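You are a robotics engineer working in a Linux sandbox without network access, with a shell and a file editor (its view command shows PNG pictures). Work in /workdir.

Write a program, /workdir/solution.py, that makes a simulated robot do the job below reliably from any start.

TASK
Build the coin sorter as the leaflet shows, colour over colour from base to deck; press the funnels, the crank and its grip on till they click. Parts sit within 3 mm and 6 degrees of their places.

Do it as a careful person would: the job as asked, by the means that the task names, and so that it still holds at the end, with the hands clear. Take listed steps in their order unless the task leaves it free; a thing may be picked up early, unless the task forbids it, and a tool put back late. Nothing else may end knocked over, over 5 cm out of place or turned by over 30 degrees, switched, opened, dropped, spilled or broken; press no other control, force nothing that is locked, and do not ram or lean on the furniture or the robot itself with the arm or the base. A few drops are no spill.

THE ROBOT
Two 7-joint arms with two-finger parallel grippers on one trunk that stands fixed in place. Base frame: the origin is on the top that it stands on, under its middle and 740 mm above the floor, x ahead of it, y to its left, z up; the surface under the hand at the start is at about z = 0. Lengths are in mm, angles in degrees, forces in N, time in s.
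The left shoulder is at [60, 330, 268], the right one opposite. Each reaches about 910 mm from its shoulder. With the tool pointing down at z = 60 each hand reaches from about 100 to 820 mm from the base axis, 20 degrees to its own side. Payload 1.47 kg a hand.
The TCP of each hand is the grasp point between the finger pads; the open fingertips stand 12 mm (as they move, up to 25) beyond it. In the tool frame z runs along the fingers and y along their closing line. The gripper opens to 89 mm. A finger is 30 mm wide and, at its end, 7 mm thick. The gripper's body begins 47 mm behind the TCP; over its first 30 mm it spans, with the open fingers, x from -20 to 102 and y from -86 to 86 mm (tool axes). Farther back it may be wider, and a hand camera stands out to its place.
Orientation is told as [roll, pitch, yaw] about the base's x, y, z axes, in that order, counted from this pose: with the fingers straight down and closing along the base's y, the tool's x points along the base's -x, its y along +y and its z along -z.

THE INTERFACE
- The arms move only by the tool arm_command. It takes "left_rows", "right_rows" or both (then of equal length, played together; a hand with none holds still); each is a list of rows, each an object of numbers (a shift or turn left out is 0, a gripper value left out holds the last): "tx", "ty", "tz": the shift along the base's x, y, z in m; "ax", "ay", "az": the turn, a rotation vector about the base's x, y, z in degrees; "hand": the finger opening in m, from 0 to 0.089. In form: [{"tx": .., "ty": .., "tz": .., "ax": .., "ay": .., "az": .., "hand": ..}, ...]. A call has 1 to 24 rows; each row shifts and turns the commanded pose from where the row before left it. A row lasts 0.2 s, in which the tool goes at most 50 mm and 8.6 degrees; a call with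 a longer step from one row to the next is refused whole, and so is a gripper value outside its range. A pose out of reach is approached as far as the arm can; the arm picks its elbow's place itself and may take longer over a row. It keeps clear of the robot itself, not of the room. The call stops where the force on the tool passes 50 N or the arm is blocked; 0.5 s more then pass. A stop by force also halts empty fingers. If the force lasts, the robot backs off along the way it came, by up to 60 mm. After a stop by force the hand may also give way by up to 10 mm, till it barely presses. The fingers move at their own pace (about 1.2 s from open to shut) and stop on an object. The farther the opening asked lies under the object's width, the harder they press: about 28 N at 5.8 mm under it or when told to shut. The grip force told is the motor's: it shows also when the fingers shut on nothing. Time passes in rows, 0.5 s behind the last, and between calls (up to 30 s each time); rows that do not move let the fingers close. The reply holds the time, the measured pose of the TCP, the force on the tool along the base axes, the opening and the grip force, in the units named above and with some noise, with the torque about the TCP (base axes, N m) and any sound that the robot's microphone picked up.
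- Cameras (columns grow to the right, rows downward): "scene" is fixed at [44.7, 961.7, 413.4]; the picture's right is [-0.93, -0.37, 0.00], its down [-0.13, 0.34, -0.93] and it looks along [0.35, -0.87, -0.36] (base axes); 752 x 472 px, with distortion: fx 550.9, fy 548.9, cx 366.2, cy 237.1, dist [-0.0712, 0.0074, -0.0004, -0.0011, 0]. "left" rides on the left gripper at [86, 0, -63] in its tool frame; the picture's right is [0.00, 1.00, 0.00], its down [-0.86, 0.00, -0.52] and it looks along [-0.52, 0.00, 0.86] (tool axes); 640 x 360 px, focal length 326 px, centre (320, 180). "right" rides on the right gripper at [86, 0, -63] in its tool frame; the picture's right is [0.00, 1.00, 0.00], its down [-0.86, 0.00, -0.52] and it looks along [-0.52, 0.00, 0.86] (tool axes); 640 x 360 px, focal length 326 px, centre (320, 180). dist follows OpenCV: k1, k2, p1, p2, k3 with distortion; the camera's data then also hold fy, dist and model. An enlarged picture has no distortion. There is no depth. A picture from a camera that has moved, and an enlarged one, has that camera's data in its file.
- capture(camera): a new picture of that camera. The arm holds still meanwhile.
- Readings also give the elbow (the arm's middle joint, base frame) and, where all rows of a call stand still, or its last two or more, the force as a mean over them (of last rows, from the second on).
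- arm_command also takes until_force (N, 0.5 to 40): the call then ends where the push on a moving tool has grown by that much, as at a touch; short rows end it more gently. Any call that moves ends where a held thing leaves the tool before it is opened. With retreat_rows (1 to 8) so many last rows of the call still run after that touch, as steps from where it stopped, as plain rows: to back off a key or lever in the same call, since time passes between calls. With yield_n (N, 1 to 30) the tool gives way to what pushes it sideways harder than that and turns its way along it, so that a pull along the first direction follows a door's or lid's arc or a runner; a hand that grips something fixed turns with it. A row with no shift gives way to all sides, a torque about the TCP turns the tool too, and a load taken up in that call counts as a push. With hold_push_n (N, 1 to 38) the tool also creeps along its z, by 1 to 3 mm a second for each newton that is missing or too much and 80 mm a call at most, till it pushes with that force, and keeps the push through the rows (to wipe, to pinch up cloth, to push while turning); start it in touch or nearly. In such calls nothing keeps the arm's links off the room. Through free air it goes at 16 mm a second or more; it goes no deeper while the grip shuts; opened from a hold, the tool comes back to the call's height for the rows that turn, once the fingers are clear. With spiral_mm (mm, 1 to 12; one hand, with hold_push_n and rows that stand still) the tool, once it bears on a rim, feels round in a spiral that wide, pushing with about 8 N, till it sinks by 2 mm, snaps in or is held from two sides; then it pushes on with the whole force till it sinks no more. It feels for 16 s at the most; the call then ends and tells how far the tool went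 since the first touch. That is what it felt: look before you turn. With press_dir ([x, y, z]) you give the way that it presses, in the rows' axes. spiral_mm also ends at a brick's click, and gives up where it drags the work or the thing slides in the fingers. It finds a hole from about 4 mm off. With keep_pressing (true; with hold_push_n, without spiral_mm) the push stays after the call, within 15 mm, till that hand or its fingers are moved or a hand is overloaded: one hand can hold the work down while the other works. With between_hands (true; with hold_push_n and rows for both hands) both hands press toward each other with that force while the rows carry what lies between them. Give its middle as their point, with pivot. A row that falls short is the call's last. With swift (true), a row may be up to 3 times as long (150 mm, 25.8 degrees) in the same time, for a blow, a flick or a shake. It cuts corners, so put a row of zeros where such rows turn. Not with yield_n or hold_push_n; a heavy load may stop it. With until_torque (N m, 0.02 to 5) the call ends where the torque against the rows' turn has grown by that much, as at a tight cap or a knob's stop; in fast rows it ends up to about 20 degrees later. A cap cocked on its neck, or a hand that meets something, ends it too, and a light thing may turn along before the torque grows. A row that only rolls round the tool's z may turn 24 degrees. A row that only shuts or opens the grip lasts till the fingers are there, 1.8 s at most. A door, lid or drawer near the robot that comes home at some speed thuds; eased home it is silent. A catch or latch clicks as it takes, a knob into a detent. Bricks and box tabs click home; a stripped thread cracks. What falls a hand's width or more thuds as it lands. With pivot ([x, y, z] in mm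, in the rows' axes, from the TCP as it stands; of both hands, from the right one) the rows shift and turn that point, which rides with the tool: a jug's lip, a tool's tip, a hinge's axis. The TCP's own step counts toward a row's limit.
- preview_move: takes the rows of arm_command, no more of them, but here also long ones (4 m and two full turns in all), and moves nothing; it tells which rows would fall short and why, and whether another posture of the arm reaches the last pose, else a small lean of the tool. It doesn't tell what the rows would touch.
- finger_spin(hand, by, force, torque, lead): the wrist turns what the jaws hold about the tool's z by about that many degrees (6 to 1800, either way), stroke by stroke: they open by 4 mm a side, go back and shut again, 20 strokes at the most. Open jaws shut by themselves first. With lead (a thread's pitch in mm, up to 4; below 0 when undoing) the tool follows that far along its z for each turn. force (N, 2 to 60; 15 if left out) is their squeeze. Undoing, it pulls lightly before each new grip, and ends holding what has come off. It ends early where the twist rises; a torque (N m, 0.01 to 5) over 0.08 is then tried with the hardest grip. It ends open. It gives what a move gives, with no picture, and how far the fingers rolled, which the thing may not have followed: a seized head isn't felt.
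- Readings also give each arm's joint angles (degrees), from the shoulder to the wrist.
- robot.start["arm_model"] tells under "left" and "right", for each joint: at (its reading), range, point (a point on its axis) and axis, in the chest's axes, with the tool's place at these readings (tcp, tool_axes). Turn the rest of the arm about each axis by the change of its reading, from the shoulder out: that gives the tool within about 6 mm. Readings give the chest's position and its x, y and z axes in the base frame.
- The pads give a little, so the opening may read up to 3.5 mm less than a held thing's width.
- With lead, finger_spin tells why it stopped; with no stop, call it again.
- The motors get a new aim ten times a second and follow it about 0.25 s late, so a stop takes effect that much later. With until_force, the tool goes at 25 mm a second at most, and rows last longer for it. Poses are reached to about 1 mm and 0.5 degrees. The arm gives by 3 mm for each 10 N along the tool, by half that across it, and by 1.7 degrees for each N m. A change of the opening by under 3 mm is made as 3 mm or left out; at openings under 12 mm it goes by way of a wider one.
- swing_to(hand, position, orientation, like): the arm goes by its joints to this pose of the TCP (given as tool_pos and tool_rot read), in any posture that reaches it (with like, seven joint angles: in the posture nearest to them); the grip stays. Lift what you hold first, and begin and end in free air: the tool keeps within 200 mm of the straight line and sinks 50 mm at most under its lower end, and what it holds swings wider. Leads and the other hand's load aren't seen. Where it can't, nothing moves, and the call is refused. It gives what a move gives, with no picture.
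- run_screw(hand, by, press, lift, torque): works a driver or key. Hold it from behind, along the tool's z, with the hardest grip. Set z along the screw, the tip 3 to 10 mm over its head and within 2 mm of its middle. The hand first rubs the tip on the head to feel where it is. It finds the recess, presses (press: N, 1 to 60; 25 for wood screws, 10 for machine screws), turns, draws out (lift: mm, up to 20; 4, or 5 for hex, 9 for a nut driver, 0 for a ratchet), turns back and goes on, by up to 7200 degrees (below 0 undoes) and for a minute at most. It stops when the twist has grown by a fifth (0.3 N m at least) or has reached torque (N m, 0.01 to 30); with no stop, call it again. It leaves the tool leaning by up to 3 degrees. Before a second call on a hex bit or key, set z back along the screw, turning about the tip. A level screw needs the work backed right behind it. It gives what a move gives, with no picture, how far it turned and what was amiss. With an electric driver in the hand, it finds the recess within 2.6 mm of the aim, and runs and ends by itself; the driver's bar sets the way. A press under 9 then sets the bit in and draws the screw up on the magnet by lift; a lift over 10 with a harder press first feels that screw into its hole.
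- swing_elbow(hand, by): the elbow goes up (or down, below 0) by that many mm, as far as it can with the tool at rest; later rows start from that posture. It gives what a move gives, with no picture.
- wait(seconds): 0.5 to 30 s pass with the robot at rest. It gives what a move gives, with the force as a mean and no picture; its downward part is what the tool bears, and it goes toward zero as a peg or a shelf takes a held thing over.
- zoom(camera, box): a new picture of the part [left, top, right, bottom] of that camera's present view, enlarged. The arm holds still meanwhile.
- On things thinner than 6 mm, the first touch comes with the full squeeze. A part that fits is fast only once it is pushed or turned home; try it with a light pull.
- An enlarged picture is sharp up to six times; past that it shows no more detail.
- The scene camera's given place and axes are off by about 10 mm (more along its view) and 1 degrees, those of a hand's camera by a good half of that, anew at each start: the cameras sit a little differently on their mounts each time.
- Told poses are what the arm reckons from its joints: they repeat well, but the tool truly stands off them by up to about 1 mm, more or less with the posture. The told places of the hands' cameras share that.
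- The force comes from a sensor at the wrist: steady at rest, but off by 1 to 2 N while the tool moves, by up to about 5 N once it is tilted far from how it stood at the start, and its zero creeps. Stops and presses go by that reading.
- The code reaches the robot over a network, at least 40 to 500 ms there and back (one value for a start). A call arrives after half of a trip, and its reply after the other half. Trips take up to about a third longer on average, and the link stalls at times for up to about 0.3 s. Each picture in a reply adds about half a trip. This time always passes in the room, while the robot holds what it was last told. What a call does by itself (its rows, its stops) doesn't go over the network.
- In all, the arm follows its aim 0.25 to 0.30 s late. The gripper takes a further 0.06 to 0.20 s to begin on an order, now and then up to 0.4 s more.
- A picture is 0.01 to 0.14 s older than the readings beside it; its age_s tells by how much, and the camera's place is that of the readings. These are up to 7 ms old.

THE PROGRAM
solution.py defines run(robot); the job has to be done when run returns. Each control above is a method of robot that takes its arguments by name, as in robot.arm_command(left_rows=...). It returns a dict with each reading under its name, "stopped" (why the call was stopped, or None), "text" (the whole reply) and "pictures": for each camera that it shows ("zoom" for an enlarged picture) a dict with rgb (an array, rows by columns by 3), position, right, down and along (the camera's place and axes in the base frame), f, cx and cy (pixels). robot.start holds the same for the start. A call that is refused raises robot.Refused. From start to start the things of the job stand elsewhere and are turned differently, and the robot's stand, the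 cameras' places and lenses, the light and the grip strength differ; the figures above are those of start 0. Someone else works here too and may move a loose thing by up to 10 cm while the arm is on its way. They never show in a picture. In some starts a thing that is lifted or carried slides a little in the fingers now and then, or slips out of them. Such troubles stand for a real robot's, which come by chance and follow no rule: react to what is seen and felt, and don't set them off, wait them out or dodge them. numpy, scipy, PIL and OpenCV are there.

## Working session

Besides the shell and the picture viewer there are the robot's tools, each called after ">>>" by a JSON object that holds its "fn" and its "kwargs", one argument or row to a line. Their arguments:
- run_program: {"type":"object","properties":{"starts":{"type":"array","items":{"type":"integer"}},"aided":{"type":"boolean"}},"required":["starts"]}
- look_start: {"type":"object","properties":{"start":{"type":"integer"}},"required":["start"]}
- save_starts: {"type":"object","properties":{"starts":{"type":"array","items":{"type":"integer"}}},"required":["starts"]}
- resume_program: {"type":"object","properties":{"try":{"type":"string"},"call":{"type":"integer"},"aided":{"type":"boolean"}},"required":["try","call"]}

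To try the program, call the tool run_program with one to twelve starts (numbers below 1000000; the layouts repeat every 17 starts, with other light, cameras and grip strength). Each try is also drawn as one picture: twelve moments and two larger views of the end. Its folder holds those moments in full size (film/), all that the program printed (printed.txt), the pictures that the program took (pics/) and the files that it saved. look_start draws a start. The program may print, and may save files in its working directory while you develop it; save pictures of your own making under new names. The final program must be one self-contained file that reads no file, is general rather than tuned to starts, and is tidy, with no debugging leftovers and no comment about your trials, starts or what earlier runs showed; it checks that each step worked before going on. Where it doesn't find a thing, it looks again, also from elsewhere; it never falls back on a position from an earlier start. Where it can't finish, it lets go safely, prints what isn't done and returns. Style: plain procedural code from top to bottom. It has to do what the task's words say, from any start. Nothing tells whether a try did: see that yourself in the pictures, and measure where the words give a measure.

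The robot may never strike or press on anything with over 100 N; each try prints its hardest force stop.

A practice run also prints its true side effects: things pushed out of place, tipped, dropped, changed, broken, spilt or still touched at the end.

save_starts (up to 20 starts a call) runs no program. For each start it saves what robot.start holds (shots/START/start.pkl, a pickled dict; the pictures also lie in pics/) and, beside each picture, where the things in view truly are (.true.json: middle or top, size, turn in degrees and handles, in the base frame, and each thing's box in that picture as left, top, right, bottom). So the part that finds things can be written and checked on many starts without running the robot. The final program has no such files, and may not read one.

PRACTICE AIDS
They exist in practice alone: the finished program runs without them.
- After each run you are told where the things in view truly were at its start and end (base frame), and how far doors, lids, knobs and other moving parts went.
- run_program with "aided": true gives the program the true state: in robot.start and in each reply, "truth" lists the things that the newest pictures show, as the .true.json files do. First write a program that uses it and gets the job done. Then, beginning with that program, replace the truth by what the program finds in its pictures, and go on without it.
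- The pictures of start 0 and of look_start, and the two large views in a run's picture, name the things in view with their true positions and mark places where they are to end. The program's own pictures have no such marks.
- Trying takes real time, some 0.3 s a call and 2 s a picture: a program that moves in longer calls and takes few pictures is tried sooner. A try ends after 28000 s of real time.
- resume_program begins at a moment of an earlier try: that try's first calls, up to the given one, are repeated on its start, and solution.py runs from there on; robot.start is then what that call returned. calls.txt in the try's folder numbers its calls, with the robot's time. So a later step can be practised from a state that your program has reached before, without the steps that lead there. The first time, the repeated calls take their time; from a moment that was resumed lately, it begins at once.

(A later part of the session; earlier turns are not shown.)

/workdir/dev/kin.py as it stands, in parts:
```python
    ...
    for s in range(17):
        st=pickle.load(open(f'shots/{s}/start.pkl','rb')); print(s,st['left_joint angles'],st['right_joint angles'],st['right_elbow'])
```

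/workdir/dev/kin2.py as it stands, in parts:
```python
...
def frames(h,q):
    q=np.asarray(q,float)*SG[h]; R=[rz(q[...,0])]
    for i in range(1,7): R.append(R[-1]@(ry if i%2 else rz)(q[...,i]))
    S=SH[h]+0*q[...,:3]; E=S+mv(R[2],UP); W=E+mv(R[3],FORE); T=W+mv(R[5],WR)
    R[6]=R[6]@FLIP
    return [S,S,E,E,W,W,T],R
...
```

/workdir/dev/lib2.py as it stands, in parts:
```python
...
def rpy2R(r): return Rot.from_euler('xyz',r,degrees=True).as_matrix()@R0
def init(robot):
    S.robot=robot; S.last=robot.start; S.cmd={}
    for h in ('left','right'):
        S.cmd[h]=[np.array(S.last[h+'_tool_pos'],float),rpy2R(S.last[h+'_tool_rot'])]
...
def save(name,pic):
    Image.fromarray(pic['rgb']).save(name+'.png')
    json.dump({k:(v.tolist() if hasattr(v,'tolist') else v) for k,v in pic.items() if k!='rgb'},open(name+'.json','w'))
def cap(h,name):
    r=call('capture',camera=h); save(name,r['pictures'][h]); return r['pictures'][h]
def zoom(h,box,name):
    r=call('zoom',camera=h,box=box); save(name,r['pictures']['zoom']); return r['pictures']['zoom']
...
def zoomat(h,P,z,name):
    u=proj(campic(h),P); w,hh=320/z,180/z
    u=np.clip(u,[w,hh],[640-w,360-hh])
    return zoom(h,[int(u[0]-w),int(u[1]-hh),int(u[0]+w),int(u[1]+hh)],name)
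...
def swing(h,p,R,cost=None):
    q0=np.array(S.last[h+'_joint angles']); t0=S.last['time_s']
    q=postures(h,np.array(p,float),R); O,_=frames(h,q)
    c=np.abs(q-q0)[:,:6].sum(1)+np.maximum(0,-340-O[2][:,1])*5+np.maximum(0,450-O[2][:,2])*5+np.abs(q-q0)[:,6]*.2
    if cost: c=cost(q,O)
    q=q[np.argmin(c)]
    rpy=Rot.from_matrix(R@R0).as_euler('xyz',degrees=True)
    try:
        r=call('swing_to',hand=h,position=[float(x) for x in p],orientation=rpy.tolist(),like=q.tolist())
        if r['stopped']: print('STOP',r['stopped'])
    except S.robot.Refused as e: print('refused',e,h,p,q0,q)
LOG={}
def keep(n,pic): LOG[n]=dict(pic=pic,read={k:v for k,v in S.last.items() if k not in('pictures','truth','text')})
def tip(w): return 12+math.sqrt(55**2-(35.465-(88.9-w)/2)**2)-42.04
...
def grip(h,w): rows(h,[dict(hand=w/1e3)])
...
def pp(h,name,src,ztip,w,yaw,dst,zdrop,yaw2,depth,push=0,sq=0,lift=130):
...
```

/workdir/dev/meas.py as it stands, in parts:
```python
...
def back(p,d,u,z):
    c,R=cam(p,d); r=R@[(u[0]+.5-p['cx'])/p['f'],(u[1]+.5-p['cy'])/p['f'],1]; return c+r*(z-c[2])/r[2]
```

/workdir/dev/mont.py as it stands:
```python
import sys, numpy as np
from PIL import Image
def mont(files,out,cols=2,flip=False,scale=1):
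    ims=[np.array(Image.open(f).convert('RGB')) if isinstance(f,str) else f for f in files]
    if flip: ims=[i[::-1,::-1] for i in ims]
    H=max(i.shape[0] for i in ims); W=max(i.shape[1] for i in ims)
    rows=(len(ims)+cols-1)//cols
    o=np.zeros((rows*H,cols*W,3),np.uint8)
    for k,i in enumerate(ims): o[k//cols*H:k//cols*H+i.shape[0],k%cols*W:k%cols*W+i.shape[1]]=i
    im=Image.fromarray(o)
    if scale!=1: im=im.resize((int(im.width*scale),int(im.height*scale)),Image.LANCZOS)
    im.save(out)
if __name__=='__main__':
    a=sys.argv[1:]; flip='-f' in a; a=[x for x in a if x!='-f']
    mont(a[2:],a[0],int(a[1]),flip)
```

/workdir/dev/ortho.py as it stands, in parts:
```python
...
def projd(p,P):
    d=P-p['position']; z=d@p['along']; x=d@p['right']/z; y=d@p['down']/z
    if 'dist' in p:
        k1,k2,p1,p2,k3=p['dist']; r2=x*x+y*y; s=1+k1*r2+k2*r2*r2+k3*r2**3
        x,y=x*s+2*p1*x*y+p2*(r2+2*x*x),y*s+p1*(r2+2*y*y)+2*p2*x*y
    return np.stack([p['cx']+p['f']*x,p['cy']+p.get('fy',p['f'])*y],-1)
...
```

```bash
cd /workdir; cut -c1-250 runs/008*/printed.txt | grep -v -E "opened|away| up:|over:|down:|carried"
```

```text
207.8 push8: [376.6, 60.2, 103.2] rot [-0.1, 0.0, 135.2] F [-1.2, -1.2, 7.6] w 42.5 g 27.7 
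['stopped', 'text', 'time_s', "right joints allow a turn about the tool's z of", 'chest position', 'chest axes', 'stopped in row 9 (right hand)', 'pictures', 'arm_model']
210.3 push14: [377.3, 61.2, 103.0] rot [-0.2, 0.1, 135.1] F [-1.4, -2.8, 14.7] w 42.5 g 27.3 
['stopped', 'text', 'time_s', "right joints allow a turn about the tool's z of", 'chest position', 'chest axes', 'stopped in row 9 (right hand)', 'pictures', 'arm_model']
212.8 push20: [376.9, 60.8, 101.8] rot [0.1, 0.2, 135.2] F [-3.5, -5.5, 21.1] w 42.5 g 27.6 ['heard: snap']
['stopped', 'text', 'time_s', "right joints allow a turn about the tool's z of", 'chest position', 'chest axes', 'stopped in row 9 (right hand)', 'pictures', 'arm_model', 'heard']
215.2 push26: [377.6, 61.7, 101.9] rot [-0.1, 0.3, 135.2] F [-4.4, -6.5, 26.2] w 42.5 g 27.4 
['stopped', 'text', 'time_s', "right joints allow a turn about the tool's z of", 'chest position', 'chest axes', 'stopped in row 9 (right hand)', 'pictures', 'arm_model', 'heard']
217.6 push32: [377.7, 63.0, 91.6] rot [-0.5, 0.1, 135.3] F [-3.1, -4.2, 22.8] w 42.5 g 27.3 
['stopped', 'text', 'time_s', "right joints allow a turn about the tool's z of", 'chest position', 'chest axes', 'stopped in row 9 (right hand)', 'pictures', 'arm_model', 'heard']
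219.9 open: [377.4, 62.9, 92.0] rot [-0.5, 0.1, 135.3] F [0.2, -0.1, -0.1] w 54.4 g 0.1 
230.3 shut: [273.9, -282.3, 45.2] rot [-0.1, 0.0, 150.2] F [0.0, -0.4, 0.5] w 42.8 g 27.6 
241.4 touch: [316.8, 60.6, 102.7] rot [-0.1, -0.1, 135.0] F [-1.2, -1.5, 8.2] w 42.8 g 27.6 
    sunk 7.7
244.3 push: [318.5, 63.4, 100.7] rot [-0.2, -0.1, 135.1] F [-5.0, -5.5, 27.5] w 43.2 g 27.0 ['heard: snap']
    sunk 9.7
245.6 after: [318.5, 63.4, 100.7] rot [-0.2, -0.1, 135.1] F [-4.9, -5.4, 27.6] w 43.2 g 27.1 
247.6 open: [318.0, 62.6, 100.9] rot [-0.2, -0.1, 135.1] F [0.2, -0.2, 0.3] w 53.6 g 0.0 
refused it found no way there; nothing moved right [np.float64(167.2), np.float64(-239.2), 187.39790578793298] [ 42.4   1.9  14.4 122.   -0.6  55.9 102.1] [   9.2  -36.6   18.2  154.6 -167.7  -61.2  -42. ]
254.8 shut: [316.7, 60.5, 44.1] rot [-0.2, -0.1, 135.0] F [-5.5, -7.6, 19.9] w 44.6 g 23.8 
268.5 touch: [378.5, 122.8, 108.4] rot [0.2, -0.9, 44.7] F [-0.8, -0.1, 1.5] w 44.3 g 23.5 ["stopped in row 9 (right hand): the force on the tool changed by as much as was asked; the commanded pose now lies on the row's line, as far along as the tool
    sunk 2.0
271.4 push: [382.6, 128.8, 108.1] rot [0.6, -2.1, 44.7] F [-2.4, -2.1, 26.7] w 44.6 g 22.9 
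    sunk 2.3
272.6 after: [382.7, 129.0, 108.1] rot [0.6, -2.2, 44.7] F [-2.4, -1.6, 26.4] w 44.6 g 24.0 
289.8 spiral: [376.8, 129.1, 108.3] rot [-0.1, -1.5, 44.5] F [0.9, -1.0, 7.1] w 44.3 g 23.0 ['the right tool went since the first touch: [-5.5, 0.2, 0.3]']
    sunk 2.1
291.4 open: [376.5, 129.1, 108.4] rot [0.0, -1.4, 44.6] F [0.0, -0.4, -0.1] w 53.6 g 0.2 
304.9 shut: [408.6, -86.3, 109.9] rot [0.2, 0.0, 90.2] F [-0.5, -0.5, 0.4] w 18.0 g 28.3 
314.1 touch: [419.4, 17.3, 110.3] rot [0.1, 0.1, 134.9] F [-2.5, -1.8, 6.5] w 18.0 g 27.8 
    sunk 11.7
316.0 open: [419.2, 17.1, 110.3] rot [0.0, 0.1, 134.9] F [-0.1, 0.1, 0.2] w 27.7 g 0.1 
323.8 shut: [408.0, -152.0, 109.5] rot [-0.1, 0.1, 90.1] F [-0.4, -0.3, 0.2] w 18.0 g 28.2 
335.1 touch: [419.3, 163.1, 109.6] rot [0.1, -0.2, 135.0] F [-1.0, -1.2, 3.9] w 18.0 g 27.6 
    sunk 12.4
336.9 open: [419.3, 163.0, 109.5] rot [0.0, -0.2, 135.0] F [0.1, -0.2, 0.4] w 27.7 g 0.1 
345.4 shut: [407.9, -217.8, 109.9] rot [0.0, 0.0, 90.0] F [0.3, -0.5, 0.3] w 18.0 g 27.4 
355.7 touch: [273.0, 162.5, 110.3] rot [0.0, -0.1, 135.0] F [-1.6, -1.6, 6.0] w 18.0 g 27.9 
    sunk 11.7
358.2 open: [272.6, 163.6, 110.2] rot [-0.1, -0.2, 135.1] F [0.2, -0.3, 0.2] w 27.7 g 0.0 
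368.2 shut: [407.9, -284.0, 109.8] rot [0.0, -0.1, 90.1] F [-0.1, -0.1, 0.3] w 18.0 g 28.2 
377.5 touch: [273.1, 17.3, 110.3] rot [0.2, 0.0, 135.0] F [-1.9, -1.3, 7.8] w 18.0 g 28.0 
    sunk 11.7
379.4 open: [273.0, 17.1, 110.3] rot [0.0, -0.1, 135.0] F [0.2, -0.1, 0.6] w 27.7 g 0.0 
```

```bash
cd /workdir
cat dev/lib2.py > solution.py; cat >> solution.py <<'EOF'
def run(robot):
    init(robot); np.set_printoptions(precision=1,suppress=True,linewidth=200)
    h='left'; o=np.array([-.7,-1.5]); B=np.array([345,90])+o
    pp(h,'deck',o+[430,435],29,12,140,B,128,140,12,lift=140)
    pp(h,'ring',o+[268,293]+[61.3,0],22,3.5,90,B+[61.3,0],133,90,6,lift=160)
    pp(h,'star',o+[222,480],27,26,120,B,160,120+18,28,lift=170)
    c=np.array([387.97,302.53]); a=np.degrees(np.arctan2(297.76-302.53,431.86-387.97)); u=lambda a:np.array([np.cos(np.radians(a)),np.sin(np.radians(a))])
    pp(h,'crank',c+8*u(a),10,22,a+180,B+8*u(-90),170,90,11,push=24,lift=200)
    swing(h,[345,90,300],rpy2R([0,0,135]));keep('end',cap(h,'end')); zoomat(h,[345,90,150],2,'endz')
    keep('sc',zoom('scene',[300,140,480,290],'sc'))
    pickle.dump(LOG,open('log.pkl','wb'))
EOF
tail -1 runs/008_start0/calls.txt
```

```text
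176 385.8 s swing_to
```

>>> {"fn": "resume_program", "kwargs": {
  "try": "008_start0",
  "call": 176
}}

```text
start 0: the program ran to its end; ended at 477 s after 54 calls; force stops 0; side effects: none; picture: runs/009_start0/film.png
truly, at the start (base frame, mm): sorter base middle [345.0, 90.0, 11.0], turned -90.0 degrees; dime sorting tube middle [360.0, -58.0, 40.0], turned 50.0 degrees; cent sorting tube middle [464.0, -150.0, 32.0], turned 115.0 degrees; nickel sorting tube middle [335.0, -284.0, 40.0], turned -90.0 degrees; quarter sorting tube middle [364.0, -124.0, 40.0], turned 73.0 degrees; sorter pillar middle [407.0, -86.0, 64.0], turned -90.0 degrees; sorter pillar middle [407.0, -152.0, 64.0], turned -90.0 degrees; sorter pillar middle [407.0, -218.0, 64.0], turned -90.0 degrees; sorter pillar middle [407.0, -284.0, 64.0], turned -90.0 degrees; sorting deck middle [430.0, 435.0, 37.0], turned -90.0 degrees; hopper ring middle [268.0, 293.0, 26.0], turned -90.0 degrees; star wheel middle [222.0, 480.0, 36.0], turned -18.0 degrees; dime funnel middle [257.0, -138.0, 21.0], turned -147.0 degrees; cent funnel middle [273.0, -282.0, 21.0], turned -18.0 degrees; nickel funnel middle [251.0, -64.0, 21.0], turned -166.0 degrees; quarter funnel middle [166.0, -239.0, 13.0], turned -166.0 degrees
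truly, at the end (base frame, mm): sorter base middle [345.0, 90.0, 11.0], turned -90.0 degrees; dime sorting tube middle [315.0, 120.0, 41.0], turned 91.0 degrees; cent sorting tube middle [433.0, 203.0, 32.0], turned -39.0 degrees; nickel sorting tube middle [375.0, 60.0, 41.0], turned -120.0 degrees; quarter sorting tube middle [375.0, 120.0, 41.0], turned 44.0 degrees; sorter pillar middle [418.0, 17.0, 64.0], turned -45.0 degrees; sorter pillar middle [418.0, 163.0, 64.0], turned -46.0 degrees; sorter pillar middle [272.0, 163.0, 64.0], turned -45.0 degrees; sorter pillar middle [272.0, 17.0, 64.0], turned -45.0 degrees; sorting deck middle [345.0, 89.0, 124.0], turned -90.0 degrees; hopper ring middle [346.0, 88.0, 131.0], turned -89.0 degrees; star wheel middle [345.0, 89.0, 141.0], turned 2.0 degrees; dime funnel middle [315.0, 120.0, 79.0], turned -149.0 degrees; cent funnel middle [455.0, 233.0, 30.0], turned -22.0 degrees; nickel funnel middle [375.0, 60.0, 78.0], turned 180.0 degrees; quarter funnel middle [166.0, -239.0, 13.0], turned -166.0 degrees
5.9 
422.3 touch: [406.3, 87.9, 151.8] rot [0.0, 0.1, 90.1] F [-1.7, 0.3, 6.1] w 4.3 g 26.0 
    sunk 5.7
423.9 open: [406.1, 88.1, 151.7] rot [0.0, 0.1, 90.1] F [-0.2, -0.1, 0.4] w 14.0 g 0.3 
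425.6 away: [405.6, 88.6, 248.7] rot [0.0, 0.1, 90.0] F [0.0, 0.3, 0.7] w 14.0 g 0.0 
428.1 star over: [221.1, 479.0, 221.5] rot [-0.1, 0.2, 120.0] F [0.4, 0.1, 0.3] w 14.0 g 0.1 
429.6 opened: [220.9, 478.9, 221.4] rot [-0.1, 0.0, 120.2] F [0.1, 0.0, 0.2] w 40.0 g 0.0 
431.6 down: [220.8, 478.6, 51.8] rot [0.0, 0.0, 120.3] F [-0.1, 0.0, 0.1] w 40.0 g 0.0 
433.3 shut: [220.8, 478.7, 52.0] rot [-0.2, 0.0, 120.3] F [-0.1, 0.1, 0.5] w 25.6 g 27.6 
435.5 up: [221.1, 477.9, 221.8] rot [-0.1, 0.0, 120.2] F [-0.2, 0.2, -0.1] w 25.6 g 27.8 
439.1 carried: [344.8, 89.2, 254.9] rot [-0.1, -0.1, 138.1] F [-0.3, -0.1, -0.2] w 25.6 g 27.7 
440.5 hover: [344.9, 89.2, 190.7] rot [-0.1, -0.1, 138.1] F [-0.3, -0.1, 0.1] w 25.6 g 27.4 
446.1 touch: [344.9, 88.9, 161.3] rot [-0.1, -0.2, 138.1] F [0.0, -0.3, 1.1] w 25.6 g 27.8 ["stopped in row 19 (left hand): the force on the tool changed by as much as was asked; the commanded pose now lies on the row's line, as far along as the tool got"]
    sunk 23.5
447.4 open: [344.9, 89.0, 161.2] rot [-0.1, -0.2, 138.1] F [-0.3, 0.1, 0.4] w 35.6 g 0.2 
449.8 away: [344.0, 88.2, 260.5] rot [-0.1, -0.2, 138.1] F [0.0, 0.0, 0.2] w 35.6 g 0.0 
451.3 crank over: [395.9, 301.9, 234.6] rot [0.0, -0.1, 173.8] F [0.0, -0.1, 0.2] w 35.6 g 0.2 
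452.4 opened: [396.0, 301.8, 234.5] rot [0.0, -0.1, 173.8] F [0.0, -0.1, 0.3] w 35.6 g 0.0 
454.6 down: [395.9, 301.2, 34.6] rot [0.0, -0.3, 173.8] F [-0.2, 0.1, 0.2] w 35.6 g 0.1 
456.2 shut: [396.0, 301.2, 34.7] rot [0.0, -0.1, 173.8] F [-0.4, 0.2, 0.3] w 22.0 g 27.7 
458.5 up: [395.8, 301.8, 235.0] rot [0.0, -0.2, 173.8] F [-0.1, 0.3, 0.0] w 22.0 g 27.7 
460.9 carried: [344.1, 79.7, 264.8] rot [0.1, 0.1, 90.0] F [-0.2, 0.1, 0.0] w 22.0 g 27.8 
462.4 hover: [344.2, 80.4, 200.7] rot [0.0, 0.0, 89.9] F [0.1, 0.1, 0.3] w 22.0 g 27.9 
465.7 touch: [345.1, 80.3, 184.8] rot [0.0, -0.1, 89.9] F [-1.8, 2.3, 9.9] w 22.0 g 27.7 
    sunk 10.1
468.6 push: [347.5, 78.7, 184.2] rot [-0.3, -0.1, 89.9] F [-3.3, 3.2, 22.7] w 22.0 g 27.8 ['heard: snap']
    sunk 10.7
469.8 after: [347.5, 78.6, 184.2] rot [-0.3, -0.1, 89.9] F [-3.1, 3.1, 22.9] w 22.0 g 27.7 
471.8 open: [347.4, 78.7, 184.2] rot [-0.3, -0.1, 89.9] F [-0.1, 0.2, 0.0] w 32.4 g 0.1 
473.4 away: [344.5, 80.6, 273.2] rot [0.1, 0.1, 90.0] F [-0.2, -0.1, 0.1] w 32.4 g 0.1
```

```bash
cd /workdir/runs/009*; cut -c1-150 printed.txt | grep -v -E "opened|away|over:|down:|carried"; python3 ../../dev/mont.py /tmp/a.png 3 deck_hover.png ring_hover.png star_hover.png crank_hover.png endz.png ../007_start0/fdime_hover.png ../007_start0/quarter_hover.png ../007_start0/pillar_hover.png; python3 -c "
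from PIL import Image
im=Image.open('/tmp/a.png'); im.paste(Image.open('sc.png').resize((574,360)),(1280,720)); im.resize((1600,900)).save('/tmp/a.png')"
```

```text
389.8 shut: [429.4, 433.7, 53.7] rot [-0.1, -0.2, 140.2] F [-0.3, 0.1, 0.5] w 11.9 g 28.1 
391.7 up: [429.0, 433.4, 194.5] rot [-0.1, -0.2, 140.2] F [-0.1, 0.1, -1.4] w 11.9 g 27.8 
401.0 touch: [345.2, 88.1, 140.8] rot [-0.1, -0.1, 139.9] F [-0.5, 1.1, 3.9] w 11.9 g 28.1 
    sunk 12.1
402.8 open: [345.1, 88.1, 140.9] rot [-0.1, -0.1, 139.8] F [0.0, 0.1, 0.0] w 22.0 g 0.1 
412.0 shut: [328.3, 291.5, 46.7] rot [-0.1, 0.1, 90.1] F [-0.2, 0.1, 0.4] w 4.3 g 25.7 
414.0 up: [328.1, 290.8, 206.0] rot [-0.1, 0.1, 90.0] F [-0.3, 0.0, -0.5] w 4.3 g 25.8 
422.3 touch: [406.3, 87.9, 151.8] rot [0.0, 0.1, 90.1] F [-1.7, 0.3, 6.1] w 4.3 g 26.0 
    sunk 5.7
423.9 open: [406.1, 88.1, 151.7] rot [0.0, 0.1, 90.1] F [-0.2, -0.1, 0.4] w 14.0 g 0.3 
433.3 shut: [220.8, 478.7, 52.0] rot [-0.2, 0.0, 120.3] F [-0.1, 0.1, 0.5] w 25.6 g 27.6 
435.5 up: [221.1, 477.9, 221.8] rot [-0.1, 0.0, 120.2] F [-0.2, 0.2, -0.1] w 25.6 g 27.8 
446.1 touch: [344.9, 88.9, 161.3] rot [-0.1, -0.2, 138.1] F [0.0, -0.3, 1.1] w 25.6 g 27.8 ["stopped in row 19 (left hand): the force on the tool chan
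    sunk 23.5
447.4 open: [344.9, 89.0, 161.2] rot [-0.1, -0.2, 138.1] F [-0.3, 0.1, 0.4] w 35.6 g 0.2 
456.2 shut: [396.0, 301.2, 34.7] rot [0.0, -0.1, 173.8] F [-0.4, 0.2, 0.3] w 22.0 g 27.7 
458.5 up: [395.8, 301.8, 235.0] rot [0.0, -0.2, 173.8] F [-0.1, 0.3, 0.0] w 22.0 g 27.7 
465.7 touch: [345.1, 80.3, 184.8] rot [0.0, -0.1, 89.9] F [-1.8, 2.3, 9.9] w 22.0 g 27.7 
    sunk 10.1
468.6 push: [347.5, 78.7, 184.2] rot [-0.3, -0.1, 89.9] F [-3.3, 3.2, 22.7] w 22.0 g 27.8 ['heard: snap']
    sunk 10.7
469.8 after: [347.5, 78.6, 184.2] rot [-0.3, -0.1, 89.9] F [-3.1, 3.1, 22.9] w 22.0 g 27.7 
471.8 open: [347.4, 78.7, 184.2] rot [-0.3, -0.1, 89.9] F [-0.1, 0.2, 0.0] w 32.4 g 0.1 
```

View /tmp/a.png

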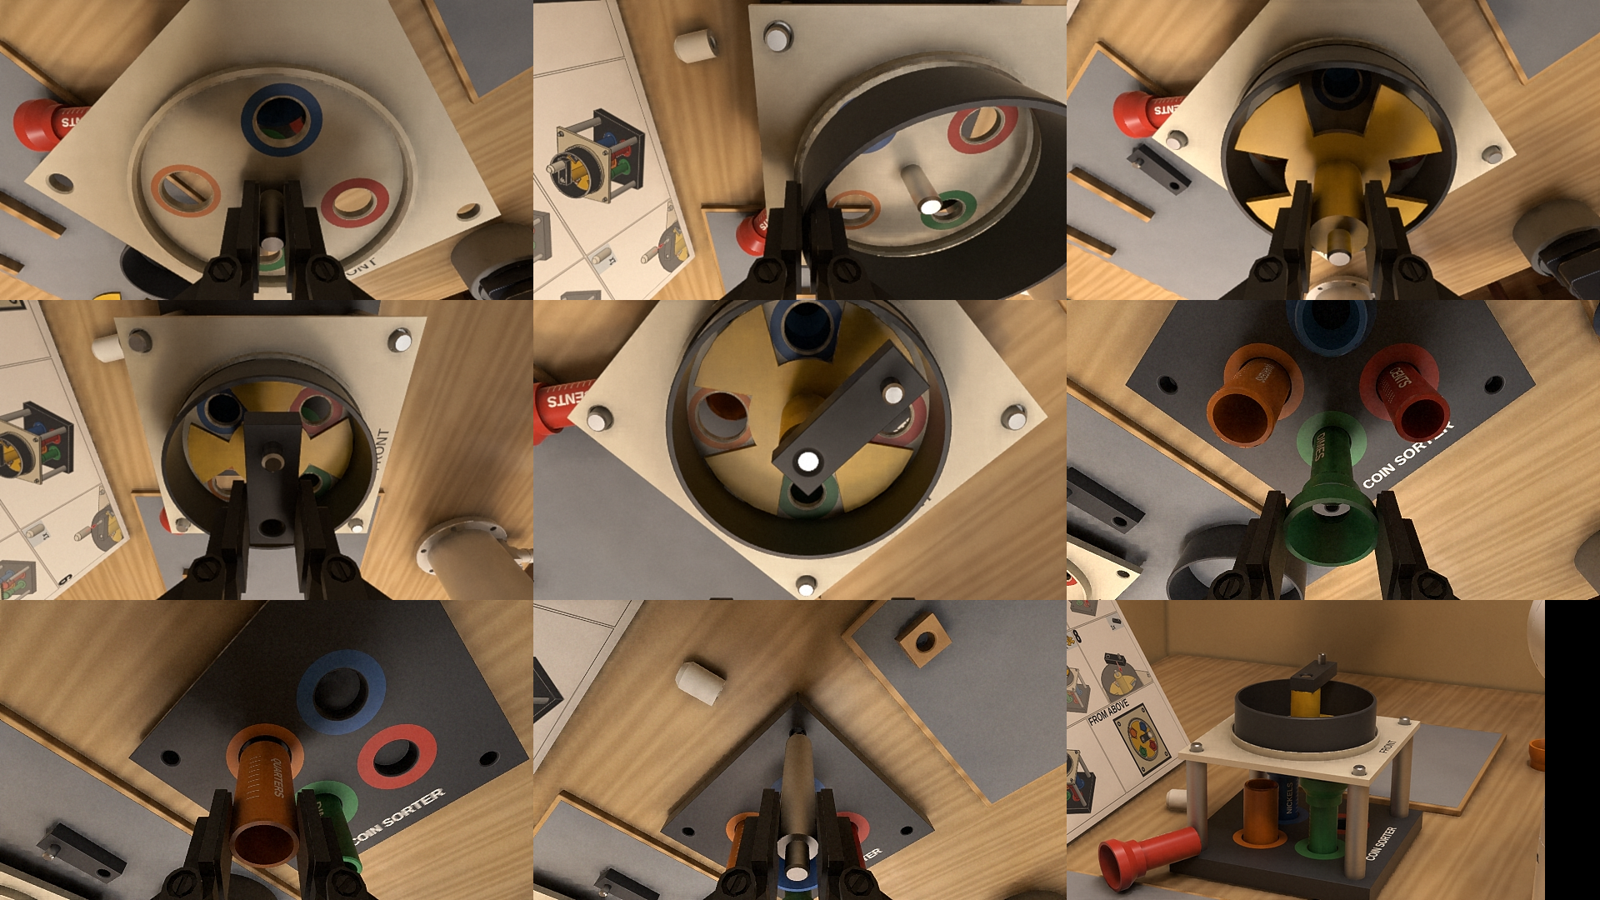

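```bash
cd /workdir
cat > dev/carve.py <<'EOF'
import pickle, numpy as np, cv2, sys
sys.path.insert(0,'dev')
from kin2 import *; from ortho import projd; from mont import mont
data=[]
for s in range(17):
    st=pickle.load(open(f'shots/{s}/start.pkl','rb')); p=st['pictures']['scene']
    im=cv2.GaussianBlur(p['rgb'],(0,0),1).astype(float)
    sat=1-im[...,2]/np.maximum(im[...,0],1)
    ref=np.percentile(sat[im.max(2)>100],75)
    m=((sat<ref*.72)&(im[...,0]>75)).astype(np.float32)
    for h in('left','right'): data.append((p,m,h,frames(h,st[h+'_joint angles'])))
out=[]
for i in range(6):
    g=np.arange(-160,161,5.); gz=np.arange(-280,360,5.)
    X=np.stack(np.meshgrid(g,g,gz,indexing='ij'),-1); a=np.zeros(X.shape[:3]); n=a+1e-3
    for p,m,h,(O,R) in data:
        uv=np.round(projd(p,X@R[i].T+O[i])).astype(int); ok=(uv[...,0]>=0)&(uv[...,0]<752)&(uv[...,1]>=0)&(uv[...,1]<472)
        a+=ok*m[uv[...,1].clip(0,471),uv[...,0].clip(0,751)]; n=n+ok
    v=(a/n*(n>5))
    for ax in(1,0):
        im=(np.clip((v.max(ax)-.6)/.35,0,1)*255).astype(np.uint8).T[::-1]; im=cv2.cvtColor(cv2.resize(im,None,fx=4,fy=4,interpolation=cv2.INTER_NEAREST),cv2.COLOR_GRAY2RGB)
        for t in range(-250,351,50):
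            k=int((357.5-t)/5*4); im[k,::3]=(255,0,0) if t==0 else (0,160,255)
            if abs(t)<160: im[::3,int((t+162.5)/5*4)]=(255,0,0) if t==0 else (0,160,255)
        cv2.putText(im,f'link{i+1} '+'yx'[ax]+'z',(3,14),0,.5,(255,255,0)); out.append(im)
mont(out,'/tmp/a.png',6)
EOF
python3 dev/carve.py
```

```text
/workdir/dev/carve.py:17: RuntimeWarning: invalid value encountered in cast
  uv=np.round(projd(p,X@R[i].T+O[i])).astype(int); ok=(uv[...,0]>=0)&(uv[...,0]<752)&(uv[...,1]>=0)&(uv[...,1]<472)
```

View /tmp/a.png

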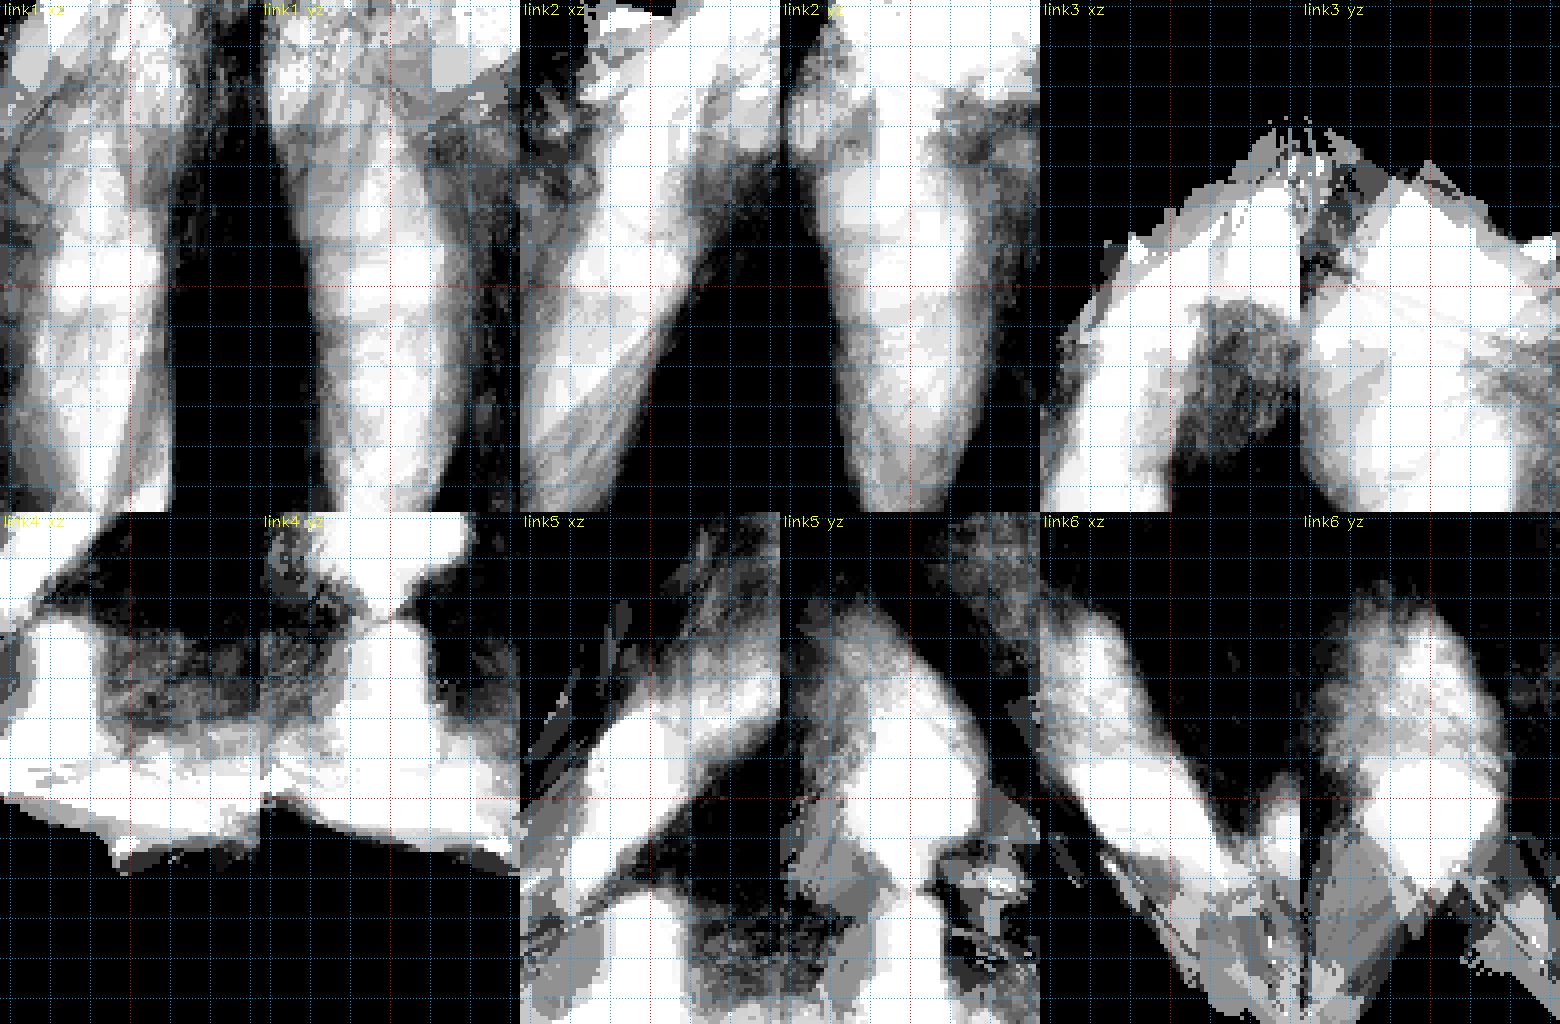

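```bash
cd /workdir; cat > dev/ovl.py <<'EOF'
import pickle, numpy as np, cv2, sys
sys.path.insert(0,'dev')
from kin2 import *; from ortho import projd; from mont import mont
LINKS=[(0,0,0,-70,48),(0,0,0,0,52),(0,0,25,0,52),
(1,0,72,0,50),(1,0,66,60,48),(1,0,35,120,48),(1,0,0,165,46),
(2,-52,0,-80,46),(2,-25,0,-35,48),(2,0,0,0,48),(2,0,-25,0,48),
(3,0,-62,0,46),(3,-45,-50,35,46),(3,-72,-20,85,46),(3,-77,0,135,45),(3,-77,0,185,43),
(4,0,10,-115,40),(4,0,50,-70,32),(4,0,68,-30,32),(4,0,62,0,40),
(5,0,15,0,44),(5,0,-25,0,44),(5,-76,0,-10,44),(5,-76,0,35,44),(5,-76,0,75,42)]
out=[]
for s,box in((2,(20,70,740,470)),(6,(60,50,700,470)),(3,(0,0,752,472)),(4,(0,0,752,472))):
    st=pickle.load(open(f'shots/{s}/start.pkl','rb')); p=st['pictures']['scene']; im=(p['rgb']*.8).astype(np.uint8)
    for h in('left','right'):
        O,R=frames(h,st[h+'_joint angles'])
        for i,x,y,z,r in LINKS:
            X=O[i]+R[i]@[x,y,z]; u=projd(p,X); d=(X-p['position'])@p['along']
            cv2.circle(im,(int(u[0]),int(u[1])),int(r*p['f']/d),[(255,0,0),(0,160,0),(0,0,255),(255,0,255),(0,200,200),(0,0,0)][i],1,cv2.LINE_AA)
    out.append(im)
mont(out,'/tmp/a.png',2)
EOF
python3 dev/ovl.py
```

```text
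(no output)
```

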